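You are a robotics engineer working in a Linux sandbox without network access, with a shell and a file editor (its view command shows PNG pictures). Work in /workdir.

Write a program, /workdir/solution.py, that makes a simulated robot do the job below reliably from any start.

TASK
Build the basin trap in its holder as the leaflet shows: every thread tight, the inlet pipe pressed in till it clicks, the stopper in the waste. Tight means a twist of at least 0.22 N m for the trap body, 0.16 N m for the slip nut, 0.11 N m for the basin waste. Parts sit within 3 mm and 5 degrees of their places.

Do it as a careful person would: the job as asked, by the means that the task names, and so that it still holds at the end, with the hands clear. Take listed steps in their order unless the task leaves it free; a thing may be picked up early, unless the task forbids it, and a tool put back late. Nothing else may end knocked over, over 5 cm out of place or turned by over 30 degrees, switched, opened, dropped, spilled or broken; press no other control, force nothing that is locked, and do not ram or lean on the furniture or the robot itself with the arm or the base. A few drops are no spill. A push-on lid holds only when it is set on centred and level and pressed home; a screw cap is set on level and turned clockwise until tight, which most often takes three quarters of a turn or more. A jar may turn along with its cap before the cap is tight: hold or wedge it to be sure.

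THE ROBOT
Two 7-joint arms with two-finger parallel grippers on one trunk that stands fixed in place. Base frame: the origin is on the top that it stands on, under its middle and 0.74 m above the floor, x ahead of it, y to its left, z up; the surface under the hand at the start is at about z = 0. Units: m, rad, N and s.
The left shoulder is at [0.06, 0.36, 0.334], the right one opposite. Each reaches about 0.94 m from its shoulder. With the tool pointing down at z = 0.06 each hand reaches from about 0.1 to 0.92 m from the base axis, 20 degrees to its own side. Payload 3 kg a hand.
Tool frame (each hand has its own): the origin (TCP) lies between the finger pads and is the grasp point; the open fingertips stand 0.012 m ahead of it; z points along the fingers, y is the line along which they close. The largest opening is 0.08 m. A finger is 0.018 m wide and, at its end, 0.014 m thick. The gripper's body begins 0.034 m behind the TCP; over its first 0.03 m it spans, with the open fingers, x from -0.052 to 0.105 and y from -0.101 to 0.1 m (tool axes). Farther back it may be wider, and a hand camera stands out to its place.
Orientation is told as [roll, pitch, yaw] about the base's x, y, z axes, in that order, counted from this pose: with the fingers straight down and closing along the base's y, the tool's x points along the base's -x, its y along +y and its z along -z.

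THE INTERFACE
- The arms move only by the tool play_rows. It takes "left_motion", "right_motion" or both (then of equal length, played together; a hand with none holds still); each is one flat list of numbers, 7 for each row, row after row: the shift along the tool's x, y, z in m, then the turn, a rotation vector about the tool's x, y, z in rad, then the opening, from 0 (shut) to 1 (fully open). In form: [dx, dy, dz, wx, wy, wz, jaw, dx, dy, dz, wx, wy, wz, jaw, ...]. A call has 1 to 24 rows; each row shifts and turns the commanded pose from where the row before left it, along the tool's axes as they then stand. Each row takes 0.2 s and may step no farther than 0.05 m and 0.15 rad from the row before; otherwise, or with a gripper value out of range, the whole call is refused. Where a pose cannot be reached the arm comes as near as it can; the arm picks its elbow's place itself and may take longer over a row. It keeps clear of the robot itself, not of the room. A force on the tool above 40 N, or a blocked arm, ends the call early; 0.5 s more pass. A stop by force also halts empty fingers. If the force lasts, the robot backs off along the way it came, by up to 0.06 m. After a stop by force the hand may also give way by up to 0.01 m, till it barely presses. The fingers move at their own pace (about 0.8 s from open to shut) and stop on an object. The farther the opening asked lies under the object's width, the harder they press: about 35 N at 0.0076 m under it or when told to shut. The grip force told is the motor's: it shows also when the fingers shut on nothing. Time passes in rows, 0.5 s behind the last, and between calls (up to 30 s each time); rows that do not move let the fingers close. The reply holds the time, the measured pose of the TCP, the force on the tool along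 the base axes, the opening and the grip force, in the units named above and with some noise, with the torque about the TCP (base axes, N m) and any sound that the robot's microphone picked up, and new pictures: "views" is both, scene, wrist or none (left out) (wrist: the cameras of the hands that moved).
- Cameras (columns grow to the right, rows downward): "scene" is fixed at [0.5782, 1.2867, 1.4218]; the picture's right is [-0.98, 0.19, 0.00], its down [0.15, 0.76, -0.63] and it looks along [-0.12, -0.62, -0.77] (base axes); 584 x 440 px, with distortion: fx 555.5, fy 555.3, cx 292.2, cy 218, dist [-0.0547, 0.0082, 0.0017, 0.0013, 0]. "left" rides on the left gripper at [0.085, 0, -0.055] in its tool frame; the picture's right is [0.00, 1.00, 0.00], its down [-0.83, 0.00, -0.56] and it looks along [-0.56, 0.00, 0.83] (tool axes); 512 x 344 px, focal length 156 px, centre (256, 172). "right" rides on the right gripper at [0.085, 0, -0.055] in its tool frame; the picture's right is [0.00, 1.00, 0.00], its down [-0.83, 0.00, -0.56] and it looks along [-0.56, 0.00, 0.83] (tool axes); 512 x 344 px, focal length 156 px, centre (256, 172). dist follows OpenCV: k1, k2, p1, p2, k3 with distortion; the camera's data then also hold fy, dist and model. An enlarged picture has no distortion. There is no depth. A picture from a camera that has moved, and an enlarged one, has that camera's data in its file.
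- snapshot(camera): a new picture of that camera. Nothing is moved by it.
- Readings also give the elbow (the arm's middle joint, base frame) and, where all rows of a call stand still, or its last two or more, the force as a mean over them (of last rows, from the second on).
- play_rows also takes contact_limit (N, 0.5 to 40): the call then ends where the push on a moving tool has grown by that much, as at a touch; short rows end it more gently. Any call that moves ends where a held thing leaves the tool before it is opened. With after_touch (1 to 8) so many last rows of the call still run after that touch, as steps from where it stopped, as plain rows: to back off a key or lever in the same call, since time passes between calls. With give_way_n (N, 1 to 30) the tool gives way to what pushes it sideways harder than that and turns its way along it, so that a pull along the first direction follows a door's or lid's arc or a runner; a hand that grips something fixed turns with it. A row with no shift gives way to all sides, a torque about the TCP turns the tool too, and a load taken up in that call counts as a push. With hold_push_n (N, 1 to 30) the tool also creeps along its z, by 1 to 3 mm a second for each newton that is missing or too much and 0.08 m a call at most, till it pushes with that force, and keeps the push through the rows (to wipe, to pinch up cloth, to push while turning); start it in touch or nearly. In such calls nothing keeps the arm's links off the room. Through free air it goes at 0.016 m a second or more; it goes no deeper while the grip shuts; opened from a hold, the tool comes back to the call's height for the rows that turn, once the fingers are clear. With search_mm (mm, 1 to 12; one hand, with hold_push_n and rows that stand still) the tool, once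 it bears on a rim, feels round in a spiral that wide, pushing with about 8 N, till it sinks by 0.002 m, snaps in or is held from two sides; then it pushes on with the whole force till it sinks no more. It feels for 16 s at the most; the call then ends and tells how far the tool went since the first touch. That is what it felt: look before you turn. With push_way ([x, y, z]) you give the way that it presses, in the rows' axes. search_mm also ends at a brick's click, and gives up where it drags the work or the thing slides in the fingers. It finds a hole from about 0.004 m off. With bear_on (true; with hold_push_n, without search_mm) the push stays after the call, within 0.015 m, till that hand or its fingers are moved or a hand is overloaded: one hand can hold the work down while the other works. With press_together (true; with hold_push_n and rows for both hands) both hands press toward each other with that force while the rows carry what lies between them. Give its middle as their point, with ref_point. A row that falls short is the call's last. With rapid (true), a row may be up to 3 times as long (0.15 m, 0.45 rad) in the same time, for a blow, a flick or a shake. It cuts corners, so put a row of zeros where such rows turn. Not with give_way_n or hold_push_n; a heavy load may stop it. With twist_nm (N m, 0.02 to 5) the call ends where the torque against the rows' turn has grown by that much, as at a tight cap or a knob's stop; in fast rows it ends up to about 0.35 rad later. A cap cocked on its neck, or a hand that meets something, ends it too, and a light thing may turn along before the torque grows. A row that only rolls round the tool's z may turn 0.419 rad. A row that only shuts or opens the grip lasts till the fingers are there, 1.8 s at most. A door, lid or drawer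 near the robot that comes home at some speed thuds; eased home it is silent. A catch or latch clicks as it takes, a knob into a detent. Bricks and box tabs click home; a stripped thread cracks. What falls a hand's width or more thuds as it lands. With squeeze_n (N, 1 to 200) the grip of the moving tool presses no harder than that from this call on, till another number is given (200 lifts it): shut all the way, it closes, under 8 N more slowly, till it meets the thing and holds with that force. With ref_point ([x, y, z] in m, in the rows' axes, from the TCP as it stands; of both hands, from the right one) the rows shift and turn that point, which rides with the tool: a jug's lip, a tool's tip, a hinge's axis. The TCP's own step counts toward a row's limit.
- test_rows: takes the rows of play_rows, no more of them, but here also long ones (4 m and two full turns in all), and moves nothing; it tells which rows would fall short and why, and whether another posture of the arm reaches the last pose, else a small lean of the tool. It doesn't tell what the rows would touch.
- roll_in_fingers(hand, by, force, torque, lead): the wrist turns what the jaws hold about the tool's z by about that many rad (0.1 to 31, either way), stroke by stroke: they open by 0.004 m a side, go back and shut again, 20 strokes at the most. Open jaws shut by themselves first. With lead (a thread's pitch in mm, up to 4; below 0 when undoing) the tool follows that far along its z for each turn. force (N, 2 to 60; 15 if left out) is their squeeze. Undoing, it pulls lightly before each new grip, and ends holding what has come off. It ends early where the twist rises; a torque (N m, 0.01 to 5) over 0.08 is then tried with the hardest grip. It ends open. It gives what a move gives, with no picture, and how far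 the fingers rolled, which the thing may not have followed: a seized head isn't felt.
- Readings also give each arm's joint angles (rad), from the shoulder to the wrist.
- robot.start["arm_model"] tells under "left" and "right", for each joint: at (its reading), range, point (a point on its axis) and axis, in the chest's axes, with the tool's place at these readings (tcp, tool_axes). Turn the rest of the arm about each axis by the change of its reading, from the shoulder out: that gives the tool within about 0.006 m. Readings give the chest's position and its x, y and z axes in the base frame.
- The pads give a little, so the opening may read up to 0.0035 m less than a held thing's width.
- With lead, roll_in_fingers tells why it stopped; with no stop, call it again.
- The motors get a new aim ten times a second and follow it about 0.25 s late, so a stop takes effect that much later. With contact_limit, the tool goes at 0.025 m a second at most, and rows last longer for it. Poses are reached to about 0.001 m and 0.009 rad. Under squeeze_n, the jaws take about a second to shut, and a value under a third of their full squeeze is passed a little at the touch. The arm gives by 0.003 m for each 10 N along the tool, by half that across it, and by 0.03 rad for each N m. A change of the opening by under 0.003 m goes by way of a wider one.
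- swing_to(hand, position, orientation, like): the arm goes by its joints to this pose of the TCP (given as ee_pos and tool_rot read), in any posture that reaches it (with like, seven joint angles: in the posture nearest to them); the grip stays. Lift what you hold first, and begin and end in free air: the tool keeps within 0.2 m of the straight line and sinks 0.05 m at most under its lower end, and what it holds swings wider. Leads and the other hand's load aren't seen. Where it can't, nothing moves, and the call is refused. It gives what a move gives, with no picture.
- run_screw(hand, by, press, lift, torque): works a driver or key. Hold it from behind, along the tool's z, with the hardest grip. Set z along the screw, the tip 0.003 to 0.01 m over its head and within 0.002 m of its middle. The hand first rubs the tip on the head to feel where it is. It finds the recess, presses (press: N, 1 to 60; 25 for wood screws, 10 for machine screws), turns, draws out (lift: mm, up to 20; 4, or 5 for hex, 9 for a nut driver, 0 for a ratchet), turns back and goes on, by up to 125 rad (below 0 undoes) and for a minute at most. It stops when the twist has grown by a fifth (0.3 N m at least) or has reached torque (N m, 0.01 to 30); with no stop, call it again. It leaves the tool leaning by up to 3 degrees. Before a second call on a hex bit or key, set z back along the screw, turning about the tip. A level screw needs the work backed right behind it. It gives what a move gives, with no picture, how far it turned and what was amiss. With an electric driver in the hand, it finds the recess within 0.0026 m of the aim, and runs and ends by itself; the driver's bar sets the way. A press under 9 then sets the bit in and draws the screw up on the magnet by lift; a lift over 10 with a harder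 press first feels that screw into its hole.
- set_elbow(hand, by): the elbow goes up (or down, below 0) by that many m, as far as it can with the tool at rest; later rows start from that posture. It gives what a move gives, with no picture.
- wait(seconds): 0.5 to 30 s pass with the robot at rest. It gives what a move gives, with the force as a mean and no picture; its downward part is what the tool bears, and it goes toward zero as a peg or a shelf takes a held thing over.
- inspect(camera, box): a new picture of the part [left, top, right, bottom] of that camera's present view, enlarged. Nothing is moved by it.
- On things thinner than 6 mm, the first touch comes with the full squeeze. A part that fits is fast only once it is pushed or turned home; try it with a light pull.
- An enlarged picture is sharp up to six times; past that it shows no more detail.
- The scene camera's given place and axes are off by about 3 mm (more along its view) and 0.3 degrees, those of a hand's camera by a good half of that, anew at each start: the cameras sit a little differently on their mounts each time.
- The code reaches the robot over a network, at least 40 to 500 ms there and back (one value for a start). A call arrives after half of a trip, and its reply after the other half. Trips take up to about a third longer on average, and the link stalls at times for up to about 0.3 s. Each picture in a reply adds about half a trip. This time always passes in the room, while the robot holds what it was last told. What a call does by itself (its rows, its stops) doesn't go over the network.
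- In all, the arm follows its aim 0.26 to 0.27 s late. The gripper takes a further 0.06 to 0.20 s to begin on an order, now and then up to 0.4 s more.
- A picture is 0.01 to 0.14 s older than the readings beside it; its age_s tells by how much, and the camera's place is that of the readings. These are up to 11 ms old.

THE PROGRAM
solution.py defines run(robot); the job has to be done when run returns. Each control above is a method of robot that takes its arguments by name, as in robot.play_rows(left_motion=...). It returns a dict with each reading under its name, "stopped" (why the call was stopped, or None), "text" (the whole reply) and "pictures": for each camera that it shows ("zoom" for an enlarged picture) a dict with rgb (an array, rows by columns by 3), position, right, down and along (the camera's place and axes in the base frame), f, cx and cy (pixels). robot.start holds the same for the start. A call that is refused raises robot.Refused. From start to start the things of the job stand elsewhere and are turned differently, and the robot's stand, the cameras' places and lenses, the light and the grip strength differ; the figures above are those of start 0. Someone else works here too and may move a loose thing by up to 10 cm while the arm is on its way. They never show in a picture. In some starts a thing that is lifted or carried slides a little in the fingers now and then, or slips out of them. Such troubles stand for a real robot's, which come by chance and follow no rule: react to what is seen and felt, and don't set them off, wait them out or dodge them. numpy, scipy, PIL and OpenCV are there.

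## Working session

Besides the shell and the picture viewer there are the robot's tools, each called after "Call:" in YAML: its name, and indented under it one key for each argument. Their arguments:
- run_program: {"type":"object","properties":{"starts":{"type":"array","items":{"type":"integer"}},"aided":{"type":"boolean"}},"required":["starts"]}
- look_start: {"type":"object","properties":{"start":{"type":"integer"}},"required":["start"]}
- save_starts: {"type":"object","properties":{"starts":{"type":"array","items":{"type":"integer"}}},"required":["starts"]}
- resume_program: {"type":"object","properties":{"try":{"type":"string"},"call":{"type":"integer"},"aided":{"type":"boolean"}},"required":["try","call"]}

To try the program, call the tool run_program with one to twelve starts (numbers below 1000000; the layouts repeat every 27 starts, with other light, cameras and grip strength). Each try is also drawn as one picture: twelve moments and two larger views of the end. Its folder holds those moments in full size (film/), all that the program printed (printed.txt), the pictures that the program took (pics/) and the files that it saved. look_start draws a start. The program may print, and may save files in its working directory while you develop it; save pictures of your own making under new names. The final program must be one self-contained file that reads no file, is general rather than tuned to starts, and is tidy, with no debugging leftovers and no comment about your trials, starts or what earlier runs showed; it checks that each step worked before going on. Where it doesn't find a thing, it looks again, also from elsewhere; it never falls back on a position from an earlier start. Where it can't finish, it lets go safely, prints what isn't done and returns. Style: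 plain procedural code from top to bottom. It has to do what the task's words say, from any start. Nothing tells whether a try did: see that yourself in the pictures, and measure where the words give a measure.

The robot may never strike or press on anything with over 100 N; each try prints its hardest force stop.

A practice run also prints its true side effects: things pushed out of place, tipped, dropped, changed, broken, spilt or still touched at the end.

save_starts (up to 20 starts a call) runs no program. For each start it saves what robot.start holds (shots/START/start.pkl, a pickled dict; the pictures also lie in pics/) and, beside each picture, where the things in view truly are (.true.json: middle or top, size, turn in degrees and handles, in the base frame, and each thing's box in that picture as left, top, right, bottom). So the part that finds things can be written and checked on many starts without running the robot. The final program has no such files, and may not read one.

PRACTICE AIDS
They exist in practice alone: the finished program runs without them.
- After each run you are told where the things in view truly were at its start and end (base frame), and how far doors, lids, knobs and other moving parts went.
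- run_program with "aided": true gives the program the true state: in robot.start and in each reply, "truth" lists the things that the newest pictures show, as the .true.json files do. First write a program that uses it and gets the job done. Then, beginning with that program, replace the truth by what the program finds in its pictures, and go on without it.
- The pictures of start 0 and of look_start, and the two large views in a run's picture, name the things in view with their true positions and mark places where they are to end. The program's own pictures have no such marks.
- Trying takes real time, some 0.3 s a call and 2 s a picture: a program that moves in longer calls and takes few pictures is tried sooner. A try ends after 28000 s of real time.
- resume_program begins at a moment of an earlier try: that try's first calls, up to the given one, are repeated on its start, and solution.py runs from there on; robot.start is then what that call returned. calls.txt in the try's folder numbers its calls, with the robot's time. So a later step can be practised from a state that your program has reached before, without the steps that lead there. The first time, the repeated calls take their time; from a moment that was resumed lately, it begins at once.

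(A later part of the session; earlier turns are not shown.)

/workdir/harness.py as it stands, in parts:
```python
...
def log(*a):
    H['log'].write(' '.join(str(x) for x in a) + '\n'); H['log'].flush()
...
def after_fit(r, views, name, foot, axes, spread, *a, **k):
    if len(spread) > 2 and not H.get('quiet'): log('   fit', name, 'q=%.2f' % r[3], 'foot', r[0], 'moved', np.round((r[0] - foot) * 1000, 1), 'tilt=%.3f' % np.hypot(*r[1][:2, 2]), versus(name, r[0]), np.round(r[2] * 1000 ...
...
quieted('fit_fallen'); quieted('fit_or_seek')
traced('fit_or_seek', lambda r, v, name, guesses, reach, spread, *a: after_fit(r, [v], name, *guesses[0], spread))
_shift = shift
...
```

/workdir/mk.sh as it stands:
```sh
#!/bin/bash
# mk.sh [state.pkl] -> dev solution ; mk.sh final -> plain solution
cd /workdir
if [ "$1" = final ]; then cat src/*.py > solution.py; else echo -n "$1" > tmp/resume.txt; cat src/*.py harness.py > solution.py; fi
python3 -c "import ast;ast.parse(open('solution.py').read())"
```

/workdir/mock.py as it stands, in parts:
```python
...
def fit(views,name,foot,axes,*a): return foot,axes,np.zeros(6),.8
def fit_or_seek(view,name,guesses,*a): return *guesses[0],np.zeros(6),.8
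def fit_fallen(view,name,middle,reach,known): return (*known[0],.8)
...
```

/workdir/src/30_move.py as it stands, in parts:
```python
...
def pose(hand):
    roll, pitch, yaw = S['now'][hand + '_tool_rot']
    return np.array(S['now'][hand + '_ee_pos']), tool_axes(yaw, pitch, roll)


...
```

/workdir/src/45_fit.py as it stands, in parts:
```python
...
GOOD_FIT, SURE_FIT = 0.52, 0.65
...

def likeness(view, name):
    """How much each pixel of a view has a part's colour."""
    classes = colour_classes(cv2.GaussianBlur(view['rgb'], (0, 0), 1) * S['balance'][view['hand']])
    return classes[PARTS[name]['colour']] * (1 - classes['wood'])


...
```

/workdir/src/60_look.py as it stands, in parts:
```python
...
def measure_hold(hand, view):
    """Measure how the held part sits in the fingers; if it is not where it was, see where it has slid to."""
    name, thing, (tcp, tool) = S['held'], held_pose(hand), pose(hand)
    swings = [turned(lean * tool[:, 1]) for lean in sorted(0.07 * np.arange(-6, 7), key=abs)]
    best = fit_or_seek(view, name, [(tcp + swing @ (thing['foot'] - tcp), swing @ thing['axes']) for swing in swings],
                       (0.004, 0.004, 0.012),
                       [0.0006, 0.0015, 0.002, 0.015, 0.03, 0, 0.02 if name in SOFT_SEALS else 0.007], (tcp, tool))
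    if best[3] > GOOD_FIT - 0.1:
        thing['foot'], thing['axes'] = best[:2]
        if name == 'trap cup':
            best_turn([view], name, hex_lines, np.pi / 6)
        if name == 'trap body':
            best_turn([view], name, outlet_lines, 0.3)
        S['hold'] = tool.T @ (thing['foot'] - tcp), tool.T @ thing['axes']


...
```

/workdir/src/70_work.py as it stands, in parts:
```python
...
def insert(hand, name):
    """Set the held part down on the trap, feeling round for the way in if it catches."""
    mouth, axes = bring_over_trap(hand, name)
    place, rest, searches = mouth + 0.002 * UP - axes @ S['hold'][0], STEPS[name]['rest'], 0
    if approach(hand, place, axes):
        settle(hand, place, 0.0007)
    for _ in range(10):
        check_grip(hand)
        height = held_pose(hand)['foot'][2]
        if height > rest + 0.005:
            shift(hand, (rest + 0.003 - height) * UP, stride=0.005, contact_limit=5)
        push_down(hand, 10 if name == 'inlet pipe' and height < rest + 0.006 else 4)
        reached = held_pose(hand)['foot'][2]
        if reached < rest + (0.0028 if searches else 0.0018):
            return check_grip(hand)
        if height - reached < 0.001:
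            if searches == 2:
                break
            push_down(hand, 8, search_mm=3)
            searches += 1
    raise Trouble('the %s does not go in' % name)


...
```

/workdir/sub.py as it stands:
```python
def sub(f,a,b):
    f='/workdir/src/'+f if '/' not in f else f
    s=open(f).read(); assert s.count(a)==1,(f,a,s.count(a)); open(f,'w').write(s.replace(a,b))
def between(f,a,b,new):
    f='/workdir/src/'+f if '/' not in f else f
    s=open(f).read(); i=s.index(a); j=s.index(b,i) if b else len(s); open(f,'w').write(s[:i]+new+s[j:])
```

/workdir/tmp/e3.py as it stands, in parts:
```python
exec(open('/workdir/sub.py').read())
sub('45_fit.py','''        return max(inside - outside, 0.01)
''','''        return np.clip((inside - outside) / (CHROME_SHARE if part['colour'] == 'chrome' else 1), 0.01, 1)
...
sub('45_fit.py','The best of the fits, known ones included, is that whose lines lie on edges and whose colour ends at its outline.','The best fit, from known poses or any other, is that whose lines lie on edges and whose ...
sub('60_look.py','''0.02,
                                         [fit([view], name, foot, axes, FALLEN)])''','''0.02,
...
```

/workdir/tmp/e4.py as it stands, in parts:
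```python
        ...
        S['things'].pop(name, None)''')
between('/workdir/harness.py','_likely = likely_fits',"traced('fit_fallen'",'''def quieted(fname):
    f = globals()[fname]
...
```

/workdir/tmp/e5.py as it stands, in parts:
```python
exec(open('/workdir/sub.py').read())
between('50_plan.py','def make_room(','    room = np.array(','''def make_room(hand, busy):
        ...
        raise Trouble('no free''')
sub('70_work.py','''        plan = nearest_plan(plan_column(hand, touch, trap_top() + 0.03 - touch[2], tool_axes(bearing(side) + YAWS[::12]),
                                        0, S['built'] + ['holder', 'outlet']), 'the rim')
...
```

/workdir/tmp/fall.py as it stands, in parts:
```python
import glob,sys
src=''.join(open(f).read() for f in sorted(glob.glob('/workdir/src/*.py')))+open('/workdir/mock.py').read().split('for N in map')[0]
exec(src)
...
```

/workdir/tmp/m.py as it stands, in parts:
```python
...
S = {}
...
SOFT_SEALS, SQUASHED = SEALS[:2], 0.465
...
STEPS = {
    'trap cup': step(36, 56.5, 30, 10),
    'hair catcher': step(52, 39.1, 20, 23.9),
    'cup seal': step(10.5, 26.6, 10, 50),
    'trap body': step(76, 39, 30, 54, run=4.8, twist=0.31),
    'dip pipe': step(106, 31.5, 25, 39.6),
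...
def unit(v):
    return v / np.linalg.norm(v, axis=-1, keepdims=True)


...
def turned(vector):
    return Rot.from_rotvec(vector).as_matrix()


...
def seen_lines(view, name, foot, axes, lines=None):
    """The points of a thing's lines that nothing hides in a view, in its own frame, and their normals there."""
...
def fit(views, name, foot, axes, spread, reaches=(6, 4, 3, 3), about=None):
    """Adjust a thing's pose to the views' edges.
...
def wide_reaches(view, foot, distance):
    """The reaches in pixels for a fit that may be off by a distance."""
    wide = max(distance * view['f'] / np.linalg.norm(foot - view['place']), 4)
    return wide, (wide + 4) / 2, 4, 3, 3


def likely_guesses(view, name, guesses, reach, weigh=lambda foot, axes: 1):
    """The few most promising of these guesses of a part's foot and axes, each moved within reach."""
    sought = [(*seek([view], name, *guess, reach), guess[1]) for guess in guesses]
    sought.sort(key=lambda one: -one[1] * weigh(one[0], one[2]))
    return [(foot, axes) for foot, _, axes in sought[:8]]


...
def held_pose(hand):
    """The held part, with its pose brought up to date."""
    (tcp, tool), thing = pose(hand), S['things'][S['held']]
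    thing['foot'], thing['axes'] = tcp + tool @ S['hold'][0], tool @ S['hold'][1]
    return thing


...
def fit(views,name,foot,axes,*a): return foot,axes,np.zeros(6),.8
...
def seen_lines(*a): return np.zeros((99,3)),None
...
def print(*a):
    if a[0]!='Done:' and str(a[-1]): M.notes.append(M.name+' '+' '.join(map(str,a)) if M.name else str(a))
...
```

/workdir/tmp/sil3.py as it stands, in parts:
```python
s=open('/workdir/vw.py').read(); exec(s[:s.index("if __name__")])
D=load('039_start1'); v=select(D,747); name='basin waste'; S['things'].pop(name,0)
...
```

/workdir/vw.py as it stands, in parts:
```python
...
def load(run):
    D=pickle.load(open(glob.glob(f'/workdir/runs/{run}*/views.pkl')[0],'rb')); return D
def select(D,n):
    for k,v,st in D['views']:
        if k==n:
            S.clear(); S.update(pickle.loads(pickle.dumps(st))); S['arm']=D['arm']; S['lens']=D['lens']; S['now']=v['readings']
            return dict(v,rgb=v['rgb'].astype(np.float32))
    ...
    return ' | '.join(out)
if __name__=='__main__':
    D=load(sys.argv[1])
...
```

```bash
cd /workdir; grep -E 'SLIP|PRINT Try|left the tool' runs/037_start17/log.txt runs/034_start17/log.txt | cut -c1-200; awk '/== put_on/{p=1;print} /hold_push|== secure|== build/{p=0} p&&/fit/{print}' runs/037_start17/log.txt | cut -c1-150 | head -70
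```

```text
runs/037_start17/log.txt:138 t=217.2 swing_to l   -> [0.5163 0.2151 0.1633] op=0.0000 F=[0.3, 0.4, 1.0] STOP stopped (left hand): the held thing left the tool; the commanded pose is now the measured o
runs/037_start17/log.txt:PRINT Trying again: the left arm was stopped: stopped (left hand): the held thing left the tool; the commanded pose is now the measured one
runs/037_start17/log.txt:154 t=245.1 play_rows l  x2 d=[  0.3  -0.2 -57.5] w=0.00 jaw=0.000 -> [0.5127 0.2133 0.1338] op=0.0001 F=[-0.2, 0.4, -0.2] STOP stopped in row 2 (left hand): the held thing le
runs/037_start17/log.txt:PRINT Trying again: the trap body slipped from the fingers
runs/037_start17/log.txt:PRINT Trying again: the trap body does not go in
runs/037_start17/log.txt:PRINT Trying again: the basin waste slipped from the fingers
runs/037_start17/log.txt:PRINT Trying again: no free way for the right arm
runs/037_start17/log.txt:PRINT Trying again: no free way for the right arm
runs/034_start17/log.txt:PRINT Trying again: no free way for the left arm
runs/034_start17/log.txt:PRINT Trying again: no free way for the left arm
runs/034_start17/log.txt:PRINT Trying again: no free way for the left arm
runs/034_start17/log.txt:PRINT Trying again: no free way for the left arm
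runs/034_start17/log.txt:PRINT Trying again: no free way for the left arm
runs/034_start17/log.txt:PRINT Trying again: no free way for the left arm
== put_on right trap cup
   fit trap cup q=0.81 foot [0.1278 0.187  0.0756] moved [0.7 0.2 0.4] tilt=0.006 err_mm=[-0.2  0.   0.6] 
   fit trap cup q=0.76 foot [0.2753 0.0793 0.0439] moved [-0.5  0.8 -0.2] tilt=0.005 err_mm=[ 0.3  0.3 -0.1] 
== put_on left hair catcher
   fit hair catcher q=0.92 foot [0.2754 0.0771 0.0842] moved [-0.6 -1.3  0. ] tilt=0.012 err_mm=[ 0.4 -0.9  0.2] 
   fit trap cup q=0.64 foot [0.2755 0.0783 0.0101] moved [0.2 0.3 0.1] tilt=0.003 err_mm=[-0.5  0.3  0.1] 
== put_on left cup seal
   fit cup seal q=0.61 foot [0.2769 0.0791 0.1049] moved [ 0.1  0.1 -1.1] tilt=0.017 err_mm=[-0.1  0.1  1.9] 
   fit hair catcher q=0.88 foot [0.2758 0.0793 0.0238] moved [ 0.1  0.2 -0.1] tilt=0.004 err_mm=[-0.2  0.3  0.8] 
== put_on left trap body
   fit trap body q=0.83 foot [0.5642 0.2901 0.0571] moved [-0.2 -0.3 -0.8] tilt=0.004 err_mm=[-0.6 -0.3 -0.9] 
   fit trap body q=0.75 foot [0.513 0.214 0.   ] moved [-0.1  0.   0. ] tilt=0.000 err_mm=[-0.8 -0.3  0. ] 
   fit trap body q=0.72 foot [0.5275 0.1972 0.    ] moved [0.3 0.3 0. ] tilt=0.000 err_mm=[-1. -0.  0.] 
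== put_on left trap body
   fit trap body q=0.75 foot [0.5274 0.1967 0.0578] moved [ 1.1 -0.8 -0.6] tilt=0.004 err_mm=[-0.2 -0.5 -0.2] 
   fit trap body q=0.54 foot [0.2761 0.0784 0.0988] moved [-0.7 -0.6  1.1] tilt=0.004 err_mm=[0.3 0.3 0.8] 
   fit hair catcher q=0.28 foot [0.276  0.0777 0.0239] moved [ 0.2 -0.5  0. ] tilt=0.004 err_mm=[ 0.  -1.3  0.9] 
   fit trap body q=0.67 foot [0.2998 0.0719 0.0997] moved [ 0.1 -0.3 -0.4] tilt=0.003 err_mm=[ 0.4 -0.4 -0.3] 
   fit hair catcher q=0.74 foot [0.2757 0.079  0.0239] moved [ 0.4 -0.2  0. ] tilt=0.004 err_mm=[-0.3  0.   0.9] 
== put_on left trap body
   fit trap body q=0.68 foot [0.2747 0.0775 0.1052] moved [-0.1 -1.1  0.8] tilt=0.007 err_mm=[-0.2 -1.   0.2] 
   fit trap body q=0.54 foot [0.2761 0.079  0.0987] moved [-0.1  0.1  1. ] tilt=0.015 err_mm=[-0.6 -1.1  1.7] 
   fit hair catcher q=0.32 foot [0.2754 0.077  0.0239] moved [ 0.8 -0.   0. ] tilt=0.003 err_mm=[-0.6  0.   0.9] 
   fit trap body q=0.63 foot [0.2996 0.0705 0.1005] moved [ 0.1 -0.2 -0.7] tilt=0.022 err_mm=[ 0.1 -0.7  0.5] 
   fit hair catcher q=0.79 foot [0.2758 0.0773 0.0239] moved [ 0.2 -0.2  0. ] tilt=0.004 err_mm=[-0.2  0.3  0.9] 
== put_on left dip pipe
   fit dip pipe q=0.83 foot [0.2763 0.0789 0.1501] moved [-0.6  0.4  0.3] tilt=0.014 err_mm=[-0.7 -0.1  0.1] 
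   fit trap body q=0.67 foot [0.2744 0.0768 0.054 ] moved [ 0.3  0.1 -0. ] tilt=0.003 err_mm=[-1.7 -1.3 -0. ] 
== put_on right neck seal
   fit neck seal q=0.63 foot [0.2763 0.0785 0.181 ] moved [0.3 0.4 1.2] tilt=0.003 err_mm=[0.3 0.5 1. ] 
   fit dip pipe q=0.85 foot [0.2758 0.0774 0.0396] moved [ 0.1  0.  -0. ] tilt=0.002 err_mm=[-0.2  0.4 -0.4] 
== put_on right slip nut
   fit slip nut q=0.71 foot [0.2766 0.0783 0.1723] moved [ 0.1 -0.3  0.2] tilt=0.011 err_mm=[0.6 0.3 0.3] 
   fit dip pipe q=0.89 foot [0.2761 0.0774 0.0397] moved [-0.2  0.1  0.1] tilt=0.002 err_mm=[ 0.1  0.4 -0.3] 
== put_on left inlet pipe
   fit inlet pipe q=0.85 foot [0.2757 0.0783 0.1725] moved [0.  0.2 1.1] tilt=0.016 err_mm=[-0.3  0.3  1.5] 
   fit dip pipe q=0.86 foot [0.2754 0.0769 0.0396] moved [ 0.3 -0.1 -0. ] tilt=0.001 err_mm=[-0.6 -0.1 -0.4] 
== put_on right waste washer
   fit waste washer q=0.80 foot [0.2764 0.078  0.2139] moved [ 0.1 -0.5  0.8] tilt=0.016 err_mm=[0.4 0.  0.9] 
   fit inlet pipe q=0.87 foot [0.2767 0.0772 0.1347] moved [0.7 0.1 0.1] tilt=0.009 err_mm=[0.7 0.2 0.7] 
== put_on right basin waste
   fit basin waste q=0.40 foot [0.2759 0.0778 0.2038] moved [ 0.1 -0.4 -0.4] tilt=0.014 err_mm=[ 0.9 -1.2  8.8] 
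   fit basin waste q=0.70 foot [0.274  0.0797 0.1976] moved [ 1.3 -0.5 -0.1] tilt=0.038 err_mm=[-1.   0.7  2.6] 
   fit basin waste q=0.67 foot [0.2733 0.0802 0.1965] moved [ 0.1 -0.4  2.3] tilt=0.031 err_mm=[-1.7  1.2  1.5] 
   fit basin waste q=0.57 foot [0.2759 0.0789 0.1979] moved [-0.9  0.8 -0.1] tilt=0.131 err_mm=[ 0.9 -0.1  2.9] 
   fit inlet pipe q=0.79 foot [0.2762 0.0773 0.1347] moved [0.  0.2 0.1] tilt=0.012 err_mm=[0.2 0.3 0.7] 
== put_on right waste stopper
   fit waste stopper q=0.67 foot [0.2757 0.0798 0.2323] moved [-0.   0.8  0.1] tilt=0.007 err_mm=[-0.3  0.8  0.3] 
   fit basin waste q=0.57 foot [0.2759 0.0781 0.1729] moved [ 0.5 -0.5 -0.1] tilt=0.007 err_mm=[ 0.9  1.1 -0.1] 
```

```bash
cd /workdir; cat > tmp/alt.py <<'EOF'
s=open('/workdir/vw.py').read(); exec(s[:s.index("if __name__")])
for run in sys.argv[1:]:
    D=load(run)
    for k,v,st in D['views']:
        if not st['held'] or st['held'] not in ('waste stopper','basin waste','cup seal','neck seal','trap body'): continue
        v=select(D,k); name=S['held']; hand=v['hand']; S.setdefault('fallen',set())
        if np.linalg.norm(pose(hand)[0][:2]-S['holder'][:2])>0.04: continue
        thing,(tcp,tool)=held_pose(hand),pose(hand)
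        swings = [turned(lean * tool[:, 1]) for lean in sorted(0.07 * np.arange(-6, 7), key=abs)]
        G=[(tcp + swing @ (thing['foot'] - tcp), swing @ thing['axes']) for swing in swings]; sp=[0.0006, 0.0015, 0.002, 0.015, 0.03, 0, 0.02 if name in SOFT_SEALS else 0.007]
        f=fit([v],name,*G[0],sp,wide_reaches(v,G[0][0],.0015),(tcp,tool))
        A=[fit([v],name,*g,sp,about=(tcp,tool)) for g in likely_guesses(v,name,G,(.004,.004,.012))]
        def d(o): return '%.2f/n%d/t%.2f/z%.0f'%(o[3],len(seen_lines(v,name,o[0],o[1])[0]),np.arccos(min(1,unit(o[1][:,2])@unit(f[1][:,2]))),1000*(o[0]-f[0])[2])
        A=[o for o in A if np.arccos(min(1,unit(o[1][:,2])@unit(f[1][:,2])))>.05 or np.linalg.norm(o[0]-f[0])>.002]
        print(run[-7:],k,name,d(f),'|',*[d(o) for o in sorted(A,key=lambda o:-o[3])[:2]],flush=True)
EOF
(OMP_NUM_THREADS=1 python3 tmp/alt.py 034_start0 034_start12 037_start6 > tmp/m1.txt 2>&1) & (OMP_NUM_THREADS=1 python3 tmp/alt.py 037_start15 037_start17 037_start7 > tmp/m2.txt 2>&1); wait; cat tmp/m1.txt tmp/m2.txt | sort -k3,4 -s | cut -c1-150
```

```text
_start0 360 basin waste 0.72/n176/t0.00/z0 | 0.53/n171/t0.06/z-4 0.53/n186/t0.11/z0
start12 326 basin waste 0.80/n181/t0.00/z0 | 0.68/n180/t0.02/z-1 0.62/n181/t0.01/z-3
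_start6 364 basin waste 0.74/n179/t0.00/z0 | 0.50/n183/t0.05/z-2 0.49/n170/t0.14/z0
start15 345 basin waste 0.72/n183/t0.00/z0 | 0.52/n168/t0.14/z1 0.49/n190/t0.05/z-2
start17 647 basin waste 0.40/n181/t0.00/z0 | 0.70/n191/t0.05/z-6 0.64/n193/t0.03/z-9
_start7 339 basin waste 0.80/n181/t0.00/z0 | 0.62/n171/t0.05/z0 0.53/n184/t0.05/z-2
_start0 124 cup seal 0.91/n156/t0.00/z0 | 0.88/n158/t0.02/z-2 0.56/n155/t0.07/z3
start12 115 cup seal 0.93/n157/t0.00/z0 | 0.92/n160/t0.02/z-3 0.67/n154/t0.06/z1
_start6 151 cup seal 0.36/n159/t0.00/z0 | 0.88/n171/t0.01/z-5 0.88/n166/t0.02/z-1
start15 116 cup seal 0.53/n177/t0.00/z0 | 0.62/n177/t0.06/z-6 0.61/n167/t0.21/z-4
start17 116 cup seal 0.62/n166/t0.00/z0 | 0.46/n158/t0.07/z2 0.45/n154/t0.13/z2
_start7 113 cup seal 0.64/n156/t0.00/z0 | 0.54/n160/t0.07/z-2 0.53/n155/t0.06/z1
_start0 213 neck seal 0.77/n132/t0.00/z0 | 0.68/n132/t0.04/z-3 0.63/n137/t0.04/z3
start12 210 neck seal 0.59/n128/t0.00/z0 | 0.72/n128/t0.04/z-3 0.62/n102/t0.20/z5
_start6 237 neck seal 0.63/n128/t0.00/z0 | 0.63/n125/t0.04/z-3 0.54/n128/t0.13/z-5
start15 209 neck seal 0.59/n129/t0.00/z0 | 0.60/n125/t0.13/z-5 0.59/n126/t0.04/z-2
start17 256 neck seal 0.62/n129/t0.00/z0 | 0.66/n104/t0.15/z5 0.65/n129/t0.04/z-3
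_start7 202 neck seal 0.56/n133/t0.00/z0 | 0.60/n108/t0.19/z5 0.53/n141/t0.05/z3
_start0 152 trap body 0.62/n159/t0.00/z0 | 0.49/n167/t0.12/z1 0.47/n165/t0.19/z0
_start0 154 trap body 0.66/n155/t0.00/z0 | 0.51/n169/t0.20/z-1 0.45/n161/t0.07/z-0
start12 151 trap body 0.61/n165/t0.00/z0 | 0.59/n168/t0.06/z0 0.50/n164/t0.19/z-1
start12 153 trap body 0.63/n163/t0.00/z0 | 0.65/n169/t0.06/z0 0.54/n165/t0.11/z-1
_start6 177 trap body 0.78/n162/t0.00/z0 | 0.59/n164/t0.20/z0 0.53/n166/t0.07/z-2
_start6 179 trap body 0.80/n160/t0.00/z0 | 0.64/n162/t0.20/z0 0.55/n164/t0.08/z-1
start15 151 trap body 0.80/n154/t0.00/z0 | 0.59/n156/t0.04/z2 0.58/n157/t0.20/z0
start15 153 trap body 0.82/n154/t0.00/z0 | 0.62/n157/t0.20/z0 0.58/n157/t0.13/z0
start17 174 trap body 0.72/n163/t0.00/z0 | 0.50/n166/t0.13/z1 0.47/n184/t0.15/z-10
start17 176 trap body 0.67/n162/t0.00/z0 | 0.52/n165/t0.13/z0 0.52/n167/t0.26/z1
start17 188 trap body 0.68/n162/t0.00/z0 | 0.58/n161/t0.06/z-0 0.52/n164/t0.13/z-1
start17 191 trap body 0.70/n163/t0.00/z0 | 0.54/n166/t0.13/z1 0.51/n184/t0.15/z-10
start17 193 trap body 0.65/n163/t0.00/z0 | 0.56/n164/t0.13/z0 0.51/n166/t0.19/z1
_start7 137 trap body 0.74/n164/t0.00/z0 | 0.75/n171/t0.07/z1 0.65/n165/t0.04/z-1
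_start7 139 trap body 0.71/n166/t0.00/z0 | 0.63/n167/t0.21/z0 0.60/n167/t0.13/z-0
_start0 455 waste stopper 0.40/n91/t0.00/z0 | 0.64/n86/t0.01/z-2 0.63/n95/t0.15/z2
_start0 457 waste stopper 0.41/n89/t0.00/z0 | 0.64/n85/t0.14/z-1 0.60/n87/t0.08/z-1
start12 396 waste stopper 0.62/n89/t0.00/z0 | 0.67/n86/t0.07/z-1 0.57/n86/t0.13/z-1
_start6 443 waste stopper 0.69/n93/t0.00/z0 | 0.69/n103/t0.15/z3 0.67/n116/t0.21/z4
start15 419 waste stopper 0.54/n91/t0.00/z0 | 0.68/n89/t0.01/z-1 0.61/n94/t0.15/z2
start15 421 waste stopper 0.46/n93/t0.00/z0 | 0.66/n88/t0.27/z3 0.63/n88/t0.22/z3
start17 720 waste stopper 0.66/n93/t0.00/z0 | 0.69/n101/t0.14/z3 0.69/n107/t0.19/z4
_start7 481 waste stopper 0.47/n94/t0.00/z0 | 0.72/n91/t0.06/z-1 0.66/n88/t0.01/z-2
```

```bash
cd /workdir; cat > tmp/e6.py <<'EOF'
exec(open('/workdir/sub.py').read())
between('45_fit.py','def fit_or_seek','def likeness','''def fit_or_seek(view, name, guesses, reach, spread, about=None, tilt_cost=0.0):
    """Fit a part from the first of the guesses; if that is poor, a clearly better fit from any of them wins."""
    def merit(one):
        return one[3] - tilt_cost * np.linalg.norm(one[1][:, 2] - guesses[0][1][:, 2])

    first = fit([view], name, *guesses[0], spread, wide_reaches(view, guesses[0][0], 0.0015), about)
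    if first[3] > SURE_FIT:
        return first
    other = max((fit([view], name, *guess, spread, about=about)
                 for guess in likely_guesses(view, name, guesses, reach)), key=merit)
    return other if merit(other) > merit(first) + 0.12 else first


''')
sub('60_look.py','''                       (0.004, 0.004, 0.012),
                       [0.0006, 0.0015, 0.002, 0.015, 0.03, 0, 0.02 if name in SOFT_SEALS else 0.007], (tcp, tool))''','''                       (0.004, 0.004, 0.012), spread, (tcp, tool), tilt_cost=1.0)''')
sub('60_look.py','''    best = fit_or_seek(view, name, [(tcp + swing''','''    spread = [0.0006, 0.0015, 0.002, 0.015, 0.03, 0, 0.02 if name in SOFT_SEALS else 0.007]
    best = fit_or_seek(view, name, [(tcp + swing''')
sub('70_work.py','if reached < rest + (0.0028 if searches else 0.0018):',"if reached < rest + (0.004 if not STEPS[name]['twist'] else 0.0028 if searches else 0.0018):")
sub('/workdir/harness.py','spread, *a: after_fit(r, [v]','spread, *a, **k: after_fit(r, [v]')
sub('/workdir/mock.py','def fit_or_seek(view,name,guesses,*a)','def fit_or_seek(view,name,guesses,*a,**k)')
EOF
python3 tmp/e6.py; sed -n '/^174 /,/^205 /p' runs/037_start17/log.txt | cut -c1-420
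```

```text
174 t=-1.0 inspect l {'box': [157, 132, 353, 264]}  pic#36   
   fit trap body q=0.54 foot [0.2761 0.0784 0.0988] moved [-0.7 -0.6  1.1] tilt=0.004 err_mm=[0.3 0.3 0.8] 
   turn trap body q=0.75 yaw=-126.2 true -125.0
   fit hair catcher q=0.28 foot [0.276  0.0777 0.0239] moved [ 0.2 -0.5  0. ] tilt=0.004 err_mm=[ 0.  -1.3  0.9] 
175 t=276.1 play_rows l  x1 d=[-24.4   1.4  -2.1] w=-0.02 jaw=0.000 -> [0.2994 0.0721 0.1755] op=0.0383 F=[-0.6, 0.4, 0.5]   
176 t=-1.0 inspect l {'box': [136, 106, 373, 265]}  pic#37   
   fit trap body q=0.67 foot [0.2998 0.0719 0.0997] moved [ 0.1 -0.3 -0.4] tilt=0.003 err_mm=[ 0.4 -0.4 -0.3] 
   turn trap body q=0.75 yaw=-124.0 true -123.0
   fit hair catcher q=0.74 foot [0.2757 0.079  0.0239] moved [ 0.4 -0.2  0. ] tilt=0.004 err_mm=[-0.3  0.   0.9] 
177 t=279.1 play_rows l {'contact_limit': 6} x1 d=[25.3 -0.4 14.8] w=0.01 jaw=0.000 -> [0.2744 0.0785 0.1623] op=0.0383 F=[-0.1, 1.2, -0.1]   
178 t=280.0 play_rows l {'contact_limit': 6} x1 d=[-0.4  1.   8.6] w=0.00 jaw=0.000 -> [0.2748 0.0792 0.1532] op=0.0383 F=[0.4, 0.1, -0.4]   
179 t=281.6 play_rows l {'contact_limit': 5} x4 d=[-0.1  0.1 15.6] w=0.00 jaw=0.000 -> [0.2755 0.0784 0.1414] op=0.0383 F=[0.3, 0.1, 0.8] STOP stopped in row 4 (left hand): the force on the tool changed by as much as was asked; the commanded pose now lies on the row's line, as far along as the tool got  
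180 t=283.5 play_rows l {'hold_push_n': 4} x6 d=[0. 0. 0.] w=0.00 jaw=0.000 -> [0.2756 0.0789 0.1412] op=0.0383 F=[1.4, -0.7, 2.3]   
181 t=284.5 play_rows l {'contact_limit': 5} x1 d=[-0.   0.   3.6] w=0.00 jaw=0.000 -> [0.2757 0.0789 0.1413] op=0.0383 F=[0.4, -0.9, 1.7] STOP stopped in row 1 (left hand): the force on the tool changed by as much as was asked; the commanded pose now lies on the row's line, as far along as the tool got  
182 t=286.3 play_rows l {'hold_push_n': 4} x6 d=[0. 0. 0.] w=0.00 jaw=0.000 -> [0.2758 0.0789 0.141 ] op=0.0383 F=[-0.7, -0.6, 3.3]   
183 t=303.3 play_rows l {'hold_push_n': 8, 'search_mm': 3} x6 d=[0. 0. 0.] w=0.00 jaw=0.000 -> [0.2789 0.0761 0.1388] op=0.0383 F=[-2.5, 0.2, 7.0]   
   TEXT left joints allow a turn about the tool's z of: [4.363, -1.571] | the left tool went since the first touch: [0.0035, -0.0025, -0.0021]
184 t=305.1 play_rows l {'hold_push_n': 4} x6 d=[0. 0. 0.] w=0.00 jaw=0.000 -> [0.2787 0.0765 0.1387] op=0.0383 F=[-2.4, -0.8, 4.2]   
185 t=322.1 play_rows l {'hold_push_n': 8, 'search_mm': 3} x6 d=[0. 0. 0.] w=0.00 jaw=0.000 -> [0.276  0.0773 0.1375] op=0.0383 F=[1.2, -1.1, 7.7]   
   TEXT left joints allow a turn about the tool's z of: [4.363, -1.571] | the left tool went since the first touch: [-0.0028, 0.0007, -0.0012]
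186 t=323.9 play_rows l {'hold_push_n': 4} x6 d=[0. 0. 0.] w=0.00 jaw=0.000 -> [0.2763 0.0773 0.1377] op=0.0383 F=[0.0, -2.7, 2.6]   
PRINT Trying again: the trap body does not go in
187 t=324.9 play_rows l  x2 d=[ -0.2  -0.1 -44.2] w=0.00 jaw=0.000 -> [0.2746 0.0785 0.1802] op=0.0383 F=[-0.3, 0.9, -0.6]   
== put_on left trap body
188 t=-1.0 inspect l {'box': [140, 120, 367, 273]}  pic#38   
   fit trap body q=0.68 foot [0.2747 0.0775 0.1052] moved [-0.1 -1.1  0.8] tilt=0.007 err_mm=[-0.2 -1.   0.2] 
   turn trap body q=0.72 yaw=-121.7 true -121.0
189 t=327.0 swing_to l   -> [0.2761 0.0797 0.1727] op=0.0383 F=[0.6, -0.6, -0.6]   
190 t=328.1 wait l {'seconds': 0.5}  -> [0.2763 0.0802 0.1726] op=0.0383 F=[1.0, 0.5, -0.1]   
191 t=-1.0 inspect l {'box': [154, 133, 352, 266]}  pic#39   
   fit trap body q=0.54 foot [0.2761 0.079  0.0987] moved [-0.1  0.1  1. ] tilt=0.015 err_mm=[-0.6 -1.1  1.7] 
   turn trap body q=0.75 yaw=-126.0 true -125.0
   fit hair catcher q=0.32 foot [0.2754 0.077  0.0239] moved [ 0.8 -0.   0. ] tilt=0.003 err_mm=[-0.6  0.   0.9] 
192 t=329.9 play_rows l  x1 d=[-24.    0.3  -2.3] w=-0.02 jaw=0.000 -> [0.299  0.0721 0.1751] op=0.0383 F=[-0.3, 0.7, -0.9]   
193 t=-1.0 inspect l {'box': [134, 106, 374, 267]}  pic#40   
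   fit trap body q=0.63 foot [0.2996 0.0705 0.1005] moved [ 0.1 -0.2 -0.7] tilt=0.022 err_mm=[ 0.1 -0.7  0.5] 
   turn trap body q=0.71 yaw=-124.3 true -124.0
   fit hair catcher q=0.79 foot [0.2758 0.0773 0.0239] moved [ 0.2 -0.2  0. ] tilt=0.004 err_mm=[-0.2  0.3  0.9] 
194 t=332.7 play_rows l {'contact_limit': 6} x1 d=[24.6 -1.2 15.5] w=0.01 jaw=0.000 -> [0.2748 0.079  0.1596] op=0.0383 F=[0.7, 0.0, -0.2]   
195 t=333.6 play_rows l {'contact_limit': 6} x1 d=[-0.6 -0.   7.1] w=0.00 jaw=0.000 -> [0.276  0.0787 0.1521] op=0.0383 F=[0.0, 0.5, -1.1]   
196 t=335.4 play_rows l {'contact_limit': 5} x4 d=[-0.  -0.  15.7] w=0.00 jaw=0.000 -> [0.2764 0.0781 0.1382] op=0.0383 F=[0.1, -0.4, 0.1] STOP stopped in row 4 (left hand): the force on the tool changed by as much as was asked; the commanded pose now lies on the row's line, as far along as the tool got  
197 t=337.2 play_rows l {'hold_push_n': 4} x6 d=[0. 0. 0.] w=0.00 jaw=0.000 -> [0.2761 0.0781 0.1376] op=0.0383 F=[-0.5, -1.5, 4.5]   
198 t=339.0 play_rows l {'hold_push_n': 4} x6 d=[0. 0. 0.] w=0.00 jaw=0.000 -> [0.2761 0.0778 0.1371] op=0.0383 F=[0.6, -3.0, 3.1]   
199 t=356.0 play_rows l {'hold_push_n': 8, 'search_mm': 3} x6 d=[0. 0. 0.] w=0.00 jaw=0.000 -> [0.2779 0.0764 0.1359] op=0.0383 F=[-0.5, 0.1, 8.3]   
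   TEXT left joints allow a turn about the tool's z of: [4.363, -1.571] | the left tool went since the first touch: [0.0013, -0.0012, -0.0011]
200 t=357.8 play_rows l {'hold_push_n': 4} x6 d=[0. 0. 0.] w=0.00 jaw=0.000 -> [0.278  0.0769 0.1361] op=0.0383 F=[-0.8, -0.7, 3.1]   
== secure left trap body
201 t=388.2 roll_in_fingers l {'by': 7.283, 'force': 25, 'torque': 0.31, 'lead': 2.4}  -> [0.2781 0.0775 0.1314] op=0.0585 F=[0.2, -0.8, 0.7]   rolled 7.278
   TEXT fingers rolled: 7.278 | strokes: 4
202 t=389.0 play_rows l  x1 d=[-0.6 -0.2 -0. ] w=0.00 jaw=0.059 -> [0.278  0.0767 0.1314] op=0.0585 F=[-0.1, 0.3, 0.7]   
203 t=417.9 roll_in_fingers l {'by': 7.283, 'force': 25, 'torque': 0.31, 'lead': 2.4}  -> [0.2756 0.0776 0.1285] op=0.0585 F=[-0.7, 0.1, 0.2] STOP the twist at the wrist rose to the torque asked for  rolled 5.253
   TEXT fingers rolled: 5.253 | strokes: 4 | stopped: the twist at the wrist rose to the torque asked for
204 t=418.7 play_rows l  x1 d=[ 2.4  0.6 -0. ] w=0.00 jaw=0.059 -> [0.2776 0.0772 0.1284] op=0.0585 F=[-0.6, 0.5, -0.8]   
205 t=419.9 play_rows l  x2 d=[0. 0. 0.] w=0.00 jaw=0.064 -> [0.2781 0.0769 0.1285] op=0.0643 F=[-0.6, -0.5, 0.8]   
```

```bash
cd /workdir; ./mk.sh; ls tmp/exp.py 2>/dev/null; cat > rep.sh <<'EOF'
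#!/bin/bash
# rep.sh RUNPREFIX : notable lines of the logs
for d in /workdir/runs/$1*; do echo "=== $d"; grep -nE 'PRINT (Try|Stop|Lett)|SLIP|SHORT|REFUSED|NOT found|search_mm|crack|thud|Traceback|setdown|fallen|ring \[|force on the tool (exc|above)|blocked' $d/log.txt | cut -c1-${2:-170}; done
EOF
chmod +x rep.sh
```

```text
(no output)
```

Call:
run_program:
  starts: [29,32,35,37]
  aided: true

```text
start 29: the program ran to its end; ended at 1417 s after 695 calls; force stops 0; side effects: none; picture: runs/041_start29/film.png
truly, at the start (base frame, m): trap cup middle [0.419, 0.173, 0.026], turned 87.0 degrees; hair catcher middle [0.482, 0.261, 0.026], turned -72.0 degrees; cup seal middle [0.441, 0.442, 0.02], turned -137.0 degrees; dip pipe middle [0.188, -0.152, 0.055], turned -128.0 degrees; neck seal middle [0.387, 0.39, 0.021], turned -137.0 degrees; waste washer middle [0.336, 0.342, 0.02], turned -137.0 degrees; waste stopper middle [0.383, 0.018, 0.014], turned -104.0 degrees; trap body middle [0.69, 0.285, 0.037], turned -121.0 degrees; slip nut middle [0.201, 0.17, 0.012], turned -109.0 degrees; inlet pipe middle [0.081, 0.208, 0.024], turned -18.0 degrees; basin waste middle [0.238, 0.019, 0.019], turned 123.0 degrees; trap leaflet middle [0.583, -0.05, 0.133], turned -122.0 degrees; seal board middle [0.39, 0.394, 0.009], turned -137.0 degrees
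truly, at the end (base frame, m): trap cup middle [0.311, 0.113, 0.036], turned 106.0 degrees; dip pipe middle [0.311, 0.113, 0.095], turned -129.0 degrees; neck seal middle [0.316, 0.116, 0.147], turned 133.0 degrees; waste washer middle [0.334, 0.343, 0.02], turned -138.0 degrees; waste stopper middle [0.383, 0.018, 0.014], turned -104.0 degrees; trap body middle [0.303, 0.102, 0.091], turned -127.0 degrees; slip nut middle [0.201, 0.17, 0.012], turned -109.0 degrees; inlet pipe middle [0.081, 0.208, 0.024], turned -18.0 degrees; basin waste middle [0.238, 0.019, 0.019], turned 123.0 degrees; seal board middle [0.39, 0.393, 0.009], turned -138.0 degrees
[209] Trying again: the neck seal is not on the trap
[256] Trying again: the neck seal is nowhere to be seen
[299] Trying again: the neck seal is nowhere to be seen
[341] Trying again: the neck seal is nowhere to be seen
[388] Trying again: the neck seal is nowhere to be seen
[433] Trying again: the neck seal is nowhere to be seen
[475] Trying again: the neck seal is nowhere to be seen
[517] Trying again: the neck seal is nowhere to be seen
[560] Trying again: the neck seal is nowhere to be seen
[606] Trying again: the neck seal is nowhere to be seen
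[650] Trying again: the neck seal is nowhere to be seen
[693] Trying again: the neck seal is nowhere to be seen
[694] Stopped: the neck seal could not be built in. Not done: neck seal, slip nut, inlet pipe, waste washer, basin waste, waste stopper.
calls 695 time 1416.4

start 32: the program ran to its end; ended at 1151 s after 457 calls; force stops 0; side effects: none; picture: runs/041_start32/film.png
truly, at the start (base frame, m): trap cup middle [0.597, 0.412, 0.026], turned 160.0 degrees; hair catcher middle [0.536, 0.291, 0.026], turned -125.0 degrees; cup seal middle [0.401, 0.365, 0.02], turned -149.0 degrees; dip pipe middle [0.197, -0.088, 0.055], turned 58.0 degrees; neck seal middle [0.337, 0.326, 0.021], turned -149.0 degrees; waste washer middle [0.277, 0.29, 0.02], turned -149.0 degrees; waste stopper middle [0.34, 0.002, 0.014], turned 39.0 degrees; trap body middle [0.449, 0.461, 0.037], turned -47.0 degrees; slip nut middle [0.176, 0.015, 0.012], turned 56.0 degrees; inlet pipe middle [0.131, 0.192, 0.024], turned 72.0 degrees; trap leaflet middle [0.558, -0.024, 0.133], turned -141.0 degrees; seal board middle [0.341, 0.329, 0.009], turned -149.0 degrees
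truly, at the end (base frame, m): trap cup middle [0.346, 0.149, 0.036], turned 43.0 degrees; hair catcher middle [0.346, 0.149, 0.049], turned -142.0 degrees; cup seal middle [0.346, 0.149, 0.052], turned 144.0 degrees; dip pipe middle [0.346, 0.149, 0.095], turned -38.0 degrees; neck seal middle [0.346, 0.149, 0.134], turned 59.0 degrees; waste washer middle [0.347, 0.15, 0.171], turned 115.0 degrees; waste stopper middle [0.346, 0.15, 0.215], turned 73.0 degrees; trap body middle [0.337, 0.139, 0.091], turned -135.0 degrees; slip nut middle [0.346, 0.149, 0.13], turned 172.0 degrees; inlet pipe middle [0.346, 0.149, 0.158], turned -68.0 degrees; basin waste middle [0.346, 0.149, 0.191], turned -19.0 degrees; trap leaflet middle [0.558, -0.024, 0.133], turned -141.0 degrees; seal board middle [0.341, 0.329, 0.009], turned -149.0 degrees
[56] Trying again: the trap cup slipped from the fingers
calls 457 time 1151.2

start 35: the program ran to its end; ended at 1018 s after 437 calls; force stops 0; side effects: none; picture: runs/041_start35/film.png
truly, at the start (base frame, m): trap cup middle [0.485, 0.229, 0.026], turned 99.0 degrees; hair catcher middle [0.465, 0.363, 0.026], turned -43.0 degrees; cup seal middle [0.359, 0.47, 0.02], turned -121.0 degrees; dip pipe middle [0.383, 0.082, 0.055], turned -124.0 degrees; neck seal middle [0.32, 0.406, 0.021], turned -121.0 degrees; waste washer middle [0.285, 0.346, 0.02], turned -121.0 degrees; waste stopper middle [0.302, 0.024, 0.014], turned -65.0 degrees; trap body middle [0.635, 0.285, 0.037], turned 133.0 degrees; slip nut middle [0.266, 0.208, 0.012], turned 150.0 degrees; inlet pipe middle [0.219, -0.035, 0.024], turned -16.0 degrees; trap leaflet middle [0.541, -0.049, 0.133], turned -147.0 degrees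; seal board middle [0.323, 0.41, 0.009], turned -121.0 degrees
truly, at the end (base frame, m): trap cup middle [0.346, 0.148, 0.036], turned 104.0 degrees; hair catcher middle [0.347, 0.148, 0.049], turned -57.0 degrees; cup seal middle [0.347, 0.149, 0.052], turned 33.0 degrees; dip pipe middle [0.347, 0.148, 0.095], turned -59.0 degrees; neck seal middle [0.347, 0.148, 0.134], turned -151.0 degrees; waste washer middle [0.347, 0.147, 0.171], turned -119.0 degrees; waste stopper middle [0.347, 0.147, 0.215], turned -80.0 degrees; trap body middle [0.337, 0.139, 0.091], turned -135.0 degrees; slip nut middle [0.346, 0.148, 0.13], turned 2.0 degrees; inlet pipe middle [0.347, 0.148, 0.158], turned 45.0 degrees; basin waste middle [0.347, 0.148, 0.191], turned 146.0 degrees; trap leaflet middle [0.541, -0.049, 0.133], turned -147.0 degrees; seal board middle [0.323, 0.41, 0.009], turned -121.0 degrees
calls 437 time 1018.2

start 37: the program ran to its end; ended at 945 s after 420 calls; force stops 0; side effects: none; picture: runs/041_start37/film.png
truly, at the start (base frame, m): trap cup middle [0.682, 0.282, 0.026], turned -124.0 degrees; hair catcher middle [0.282, 0.339, 0.026], turned 56.0 degrees; cup seal middle [0.534, 0.36, 0.02], turned -138.0 degrees; dip pipe middle [0.151, 0.183, 0.055], turned 118.0 degrees; neck seal middle [0.477, 0.311, 0.021], turned -138.0 degrees; waste washer middle [0.425, 0.264, 0.02], turned -138.0 degrees; waste stopper middle [0.211, -0.19, 0.014], turned -22.0 degrees; slip nut middle [0.164, -0.044, 0.012], turned -4.0 degrees; inlet pipe middle [0.251, 0.08, 0.024], turned -143.0 degrees; basin waste middle [0.438, 0.084, 0.019], turned -113.0 degrees; trap leaflet middle [0.564, -0.011, 0.133], turned -136.0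 degrees; seal board middle [0.481, 0.314, 0.009], turned -138.0 degrees
truly, at the end (base frame, m): trap cup middle [0.347, 0.149, 0.036], turned 164.0 degrees; hair catcher middle [0.346, 0.149, 0.049], turned -4.0 degrees; cup seal middle [0.347, 0.149, 0.052], turned -150.0 degrees; dip pipe middle [0.347, 0.149, 0.095], turned 88.0 degrees; neck seal middle [0.347, 0.149, 0.134], turned -149.0 degrees; waste washer middle [0.346, 0.148, 0.171], turned -122.0 degrees; waste stopper middle [0.347, 0.149, 0.215], turned -37.0 degrees; trap body middle [0.337, 0.14, 0.091], turned -135.0 degrees; slip nut middle [0.347, 0.149, 0.13], turned -37.0 degrees; inlet pipe middle [0.347, 0.149, 0.158], turned -146.0 degrees; basin waste middle [0.347, 0.149, 0.191], turned -11.0 degrees; trap leaflet middle [0.564, -0.011, 0.133], turned -136.0 degrees; seal board middle [0.481, 0.314, 0.009], turned -138.0 degrees
calls 420 time 945.3
```

```bash
cd /workdir; ./rep.sh 041_start3 200; sed -n '/== build_in neck seal/,/^212 /p' runs/041_start29/log.txt | cut -c1-200; python3 vw.py 041_start29 | cut -c1-300
```

```text
=== /workdir/runs/041_start32
77:56 t=123.3 play_rows SLIP trap cup [0.5986, 0.4133, 0.1111] None
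78:PRINT Trying again: the trap cup slipped from the fingers
86:   fallen trap cup q=0.80 mid [0.6159 0.3805 0.032 ] axis [ 0.68 -0.57  0.46] TRUE {'centre': [0.616, 0.38, 0.032], 'size': [0.058, 0.058, 0.052], 'yaw': -145.0, 'tilt': 62, 'foot_top_z': [-0.015, 
93:   fallen trap cup q=0.84 mid [0.6162 0.3803 0.0318] axis [ 0.67 -0.58  0.46] TRUE {'centre': [0.616, 0.38, 0.032], 'size': [0.058, 0.058, 0.052], 'yaw': -145.0, 'tilt': 62, 'foot_top_z': [-0.015, 
102:   setdown [0.57 0.39 0.  ] tilt=0.00 cost=0.53 angles [-0.0009 -0.5023 -2.6178]
123:   fallen trap cup q=0.92 mid [0.5696 0.3898 0.0262] axis [ 0. -0.  1.] TRUE {'centre': [0.57, 0.39, 0.026], 'size': [0.058, 0.058, 0.052], 'yaw': 89.0, 'tilt': 0, 'foot_top_z': [0.0, 0.052]}
147:109 t=244.5 play_rows l {'hold_push_n': 8, 'search_mm': 3} x6 d=[0. 0. 0.] w=0.00 jaw=0.000 -> [0.3467 0.1486 0.0457] op=0.0558 F=[-0.4, 0.3, 1.6] STOP stopped in row 6 (left hand): it sank and be
226:   ring [0.9659 0.2588 0.    ]
=== /workdir/runs/041_start35
4:   SHORT 0.0043 0.007 [ 0.69 -0.65 -0.08  2.38 -0.04  1.4  -0.94] right joints allow a turn about the tool's z of: [3.84, -3.84]
318:   ring [ 0.7071 -0.7071  0.    ]
=== /workdir/runs/041_start37
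== build_in neck seal
   grasp neck seal left cost=5.55 angles [0.     0.     1.8274] q [-0.09  0.25 -0.    2.9  -0.   -0.01  1.74]
181 t=383.0 swing_to l   -> [0.4074 0.1651 0.2031] op=0.0560 F=[0.0, 0.0, -1.1]   
182 t=385.6 swing_to l   -> [0.4906 0.2625 0.2216] op=0.0560 F=[0.2, -0.8, -0.3]   
183 t=388.1 swing_to l   -> [0.4491 0.3362 0.14  ] op=0.0560 F=[0.7, -0.1, 0.8]   
184 t=390.6 swing_to l   -> [0.3818 0.3896 0.0739] op=0.0560 F=[0.1, 0.6, 0.1]   
185 t=391.9 wait l {'seconds': 0.5}  -> [0.382  0.3896 0.0741] op=0.0560 F=[0.1, -0.6, -0.9]   
186 t=393.2 play_rows l  x2 d=[0. 0. 0.] w=0.00 jaw=0.050 -> [0.3819 0.3896 0.074 ] op=0.0501 F=[-0.2, 0.4, -0.9]   
187 t=-1.0 inspect l {'box': [212, 145, 302, 205]}  pic#36   
   fit neck seal q=0.80 foot [0.3868 0.3901 0.018 ] moved [-0.  -0.2  0. ] tilt=0.000 err_mm=[-0.2  0.1  0. ] 
188 t=395.5 play_rows l {'contact_limit': 6} x1 d=[ 0.8 -4.8 25.5] w=-0.00 jaw=0.050 -> [0.3877 0.3908 0.0479] op=0.0501 F=[0.3, 0.1, 0.1]   
189 t=396.7 play_rows l {'contact_limit': 6} x1 d=[ 0.5  1.1 12.4] w=-0.00 jaw=0.050 -> [0.3861 0.3886 0.0356] op=0.0501 F=[-0.1, -1.0, -0.1]   
190 t=397.7 play_rows l {'contact_limit': 6} x1 d=[-1.3 -1.1  7.1] w=-0.00 jaw=0.050 -> [0.3863 0.3899 0.0283] op=0.0501 F=[0.8, 0.2, -0.1]   
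191 t=401.2 play_rows l {'squeeze_n': 10} x2 d=[0. 0. 0.] w=0.00 jaw=0.000 -> [0.3864 0.3899 0.0288] op=0.0184 F=[-0.3, 0.4, 0.1]   
192 t=402.3 play_rows l  x2 d=[ -0.4  -0.2 -55.2] w=0.00 jaw=0.000 -> [0.3851 0.3929 0.0833] op=0.0178 F=[0.8, 0.0, -0.1]   
== put_on left neck seal
193 t=404.9 swing_to l   -> [0.4229 0.1906 0.2248] op=0.0178 F=[-0.6, 0.2, 0.4]   
194 t=406.4 swing_to l   -> [0.3097 0.113  0.1905] op=0.0173 F=[0.3, -0.2, 0.0]   
195 t=407.6 wait l {'seconds': 0.5}  -> [0.31   0.1132 0.1905] op=0.0173 F=[0.0, -0.4, -0.3]   
196 t=-1.0 inspect l {'box': [188, 155, 326, 247]}  pic#37   
   fit neck seal q=0.67 foot [0.3076 0.1111 0.1789] moved [-2.7 -1.8 -0.8] tilt=0.033 err_mm=[-2.4 -1.9  3.9] 
   fit dip pipe q=0.88 foot [0.312  0.1135 0.0396] moved [ 0.6 -0.  -0. ] tilt=0.002 err_mm=[-0.  -0.5 -0.4] 
197 t=413.2 play_rows l {'contact_limit': 6} x1 d=[-4.9 -0.1  7.4] w=0.00 jaw=0.000 -> [0.3146 0.1155 0.1824] op=0.0173 F=[0.3, 0.7, 0.7]   
198 t=414.4 play_rows l {'contact_limit': 6} x1 d=[ 0.7  0.2 12.3] w=0.00 jaw=0.000 -> [0.3138 0.1159 0.1699] op=0.0173 F=[1.4, -0.7, 0.1]   
199 t=415.7 play_rows l {'contact_limit': 6} x1 d=[ 0.  -0.5  6.8] w=0.00 jaw=0.000 -> [0.3141 0.1154 0.1656] op=0.0173 F=[-0.4, 0.5, 1.4] STOP stopped in row 1 (left hand): the force on the tool chan
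200 t=416.8 play_rows l  x2 d=[-0.1  0.   1.5] w=0.00 jaw=0.000 -> [0.314  0.1155 0.1655] op=0.0173 F=[0.4, -0.2, 1.7]   
201 t=417.9 play_rows l  x2 d=[-0.1 -0.1  1.4] w=0.00 jaw=0.000 -> [0.315  0.116  0.1654] op=0.0173 F=[-0.8, 1.5, 7.2]   
202 t=419.1 play_rows l  x2 d=[ 0.6 -0.   1.4] w=0.00 jaw=0.000 -> [0.3152 0.1151 0.1652] op=0.0175 F=[-0.4, 2.2, 9.7]   
203 t=420.2 play_rows l  x2 d=[0.4 0.5 1.3] w=0.00 jaw=0.000 -> [0.3138 0.1156 0.1652] op=0.0173 F=[2.1, 1.1, 8.9]   
204 t=421.3 play_rows l  x2 d=[-0.2 -0.2  1.3] w=0.00 jaw=0.000 -> [0.3147 0.1155 0.1629] op=0.0173 F=[-0.1, 1.6, 7.6]   
205 t=423.2 play_rows l  x2 d=[0. 0. 0.] w=0.00 jaw=0.043 -> [0.3147 0.1155 0.1628] op=0.0435 F=[-1.0, 0.5, -0.5]   
206 t=424.6 play_rows l  x2 d=[0. 0. 0.] w=0.00 jaw=0.050 -> [0.3147 0.1155 0.1628] op=0.0505 F=[0.1, -0.1, 0.2]   
== secure left neck seal
207 t=425.5 play_rows l  x1 d=[ -0.4  -0.1 -11.8] w=0.00 jaw=0.050 -> [0.3136 0.1165 0.1716] op=0.0505 F=[-1.2, 1.0, -0.1]   
208 t=426.4 play_rows l  x1 d=[  2.1  -2.  -18.1] w=-0.00 jaw=0.050 -> [0.3122 0.1135 0.1896] op=0.0505 F=[0.5, 0.4, 0.2]   
209 t=-1.0 inspect l {'box': [206, 148, 308, 217]}  pic#38   
PRINT Trying again: the neck seal is not on the trap
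210 t=433.6 play_rows l  x2 d=[0. 0. 0.] w=0.00 jaw=0.050 -> [0.3123 0.1133 0.1896] op=0.0505 F=[1.0, -0.4, -0.8]   
211 t=434.5 play_rows l  x1 d=[-0.  0. -0.] w=0.00 jaw=0.050 -> [0.3123 0.1133 0.1896] op=0.0505 F=[0.3, -0.4, -0.5]   
212 t=436.6 swing_to l   -> [0.3096 0.1133 0.3299] op=0.0505 F=[-0.9, -0.7, -0.4]   
[21, 24, 27, 35, 38, 41, 47, 53, 56, 63, 73, 82, 89, 95, 104, 119, 126, 132, 137, 139, 154, 160, 164, 173, 180, 187, 196, 209, 215, 219, 224, 229, 237, 243, 244, 250, 256, 262, 266, 271, 276, 281, 287, 288, 294, 299, 305, 309, 313, 318, 323, 329, 330, 336, 341, 347, 353, 359, 365, 371, 377, 383, 388
```

```bash
cd /workdir; python3 vw.py 041_start29 187,196,209,215 2 1.4
```

```text
(no output)
```

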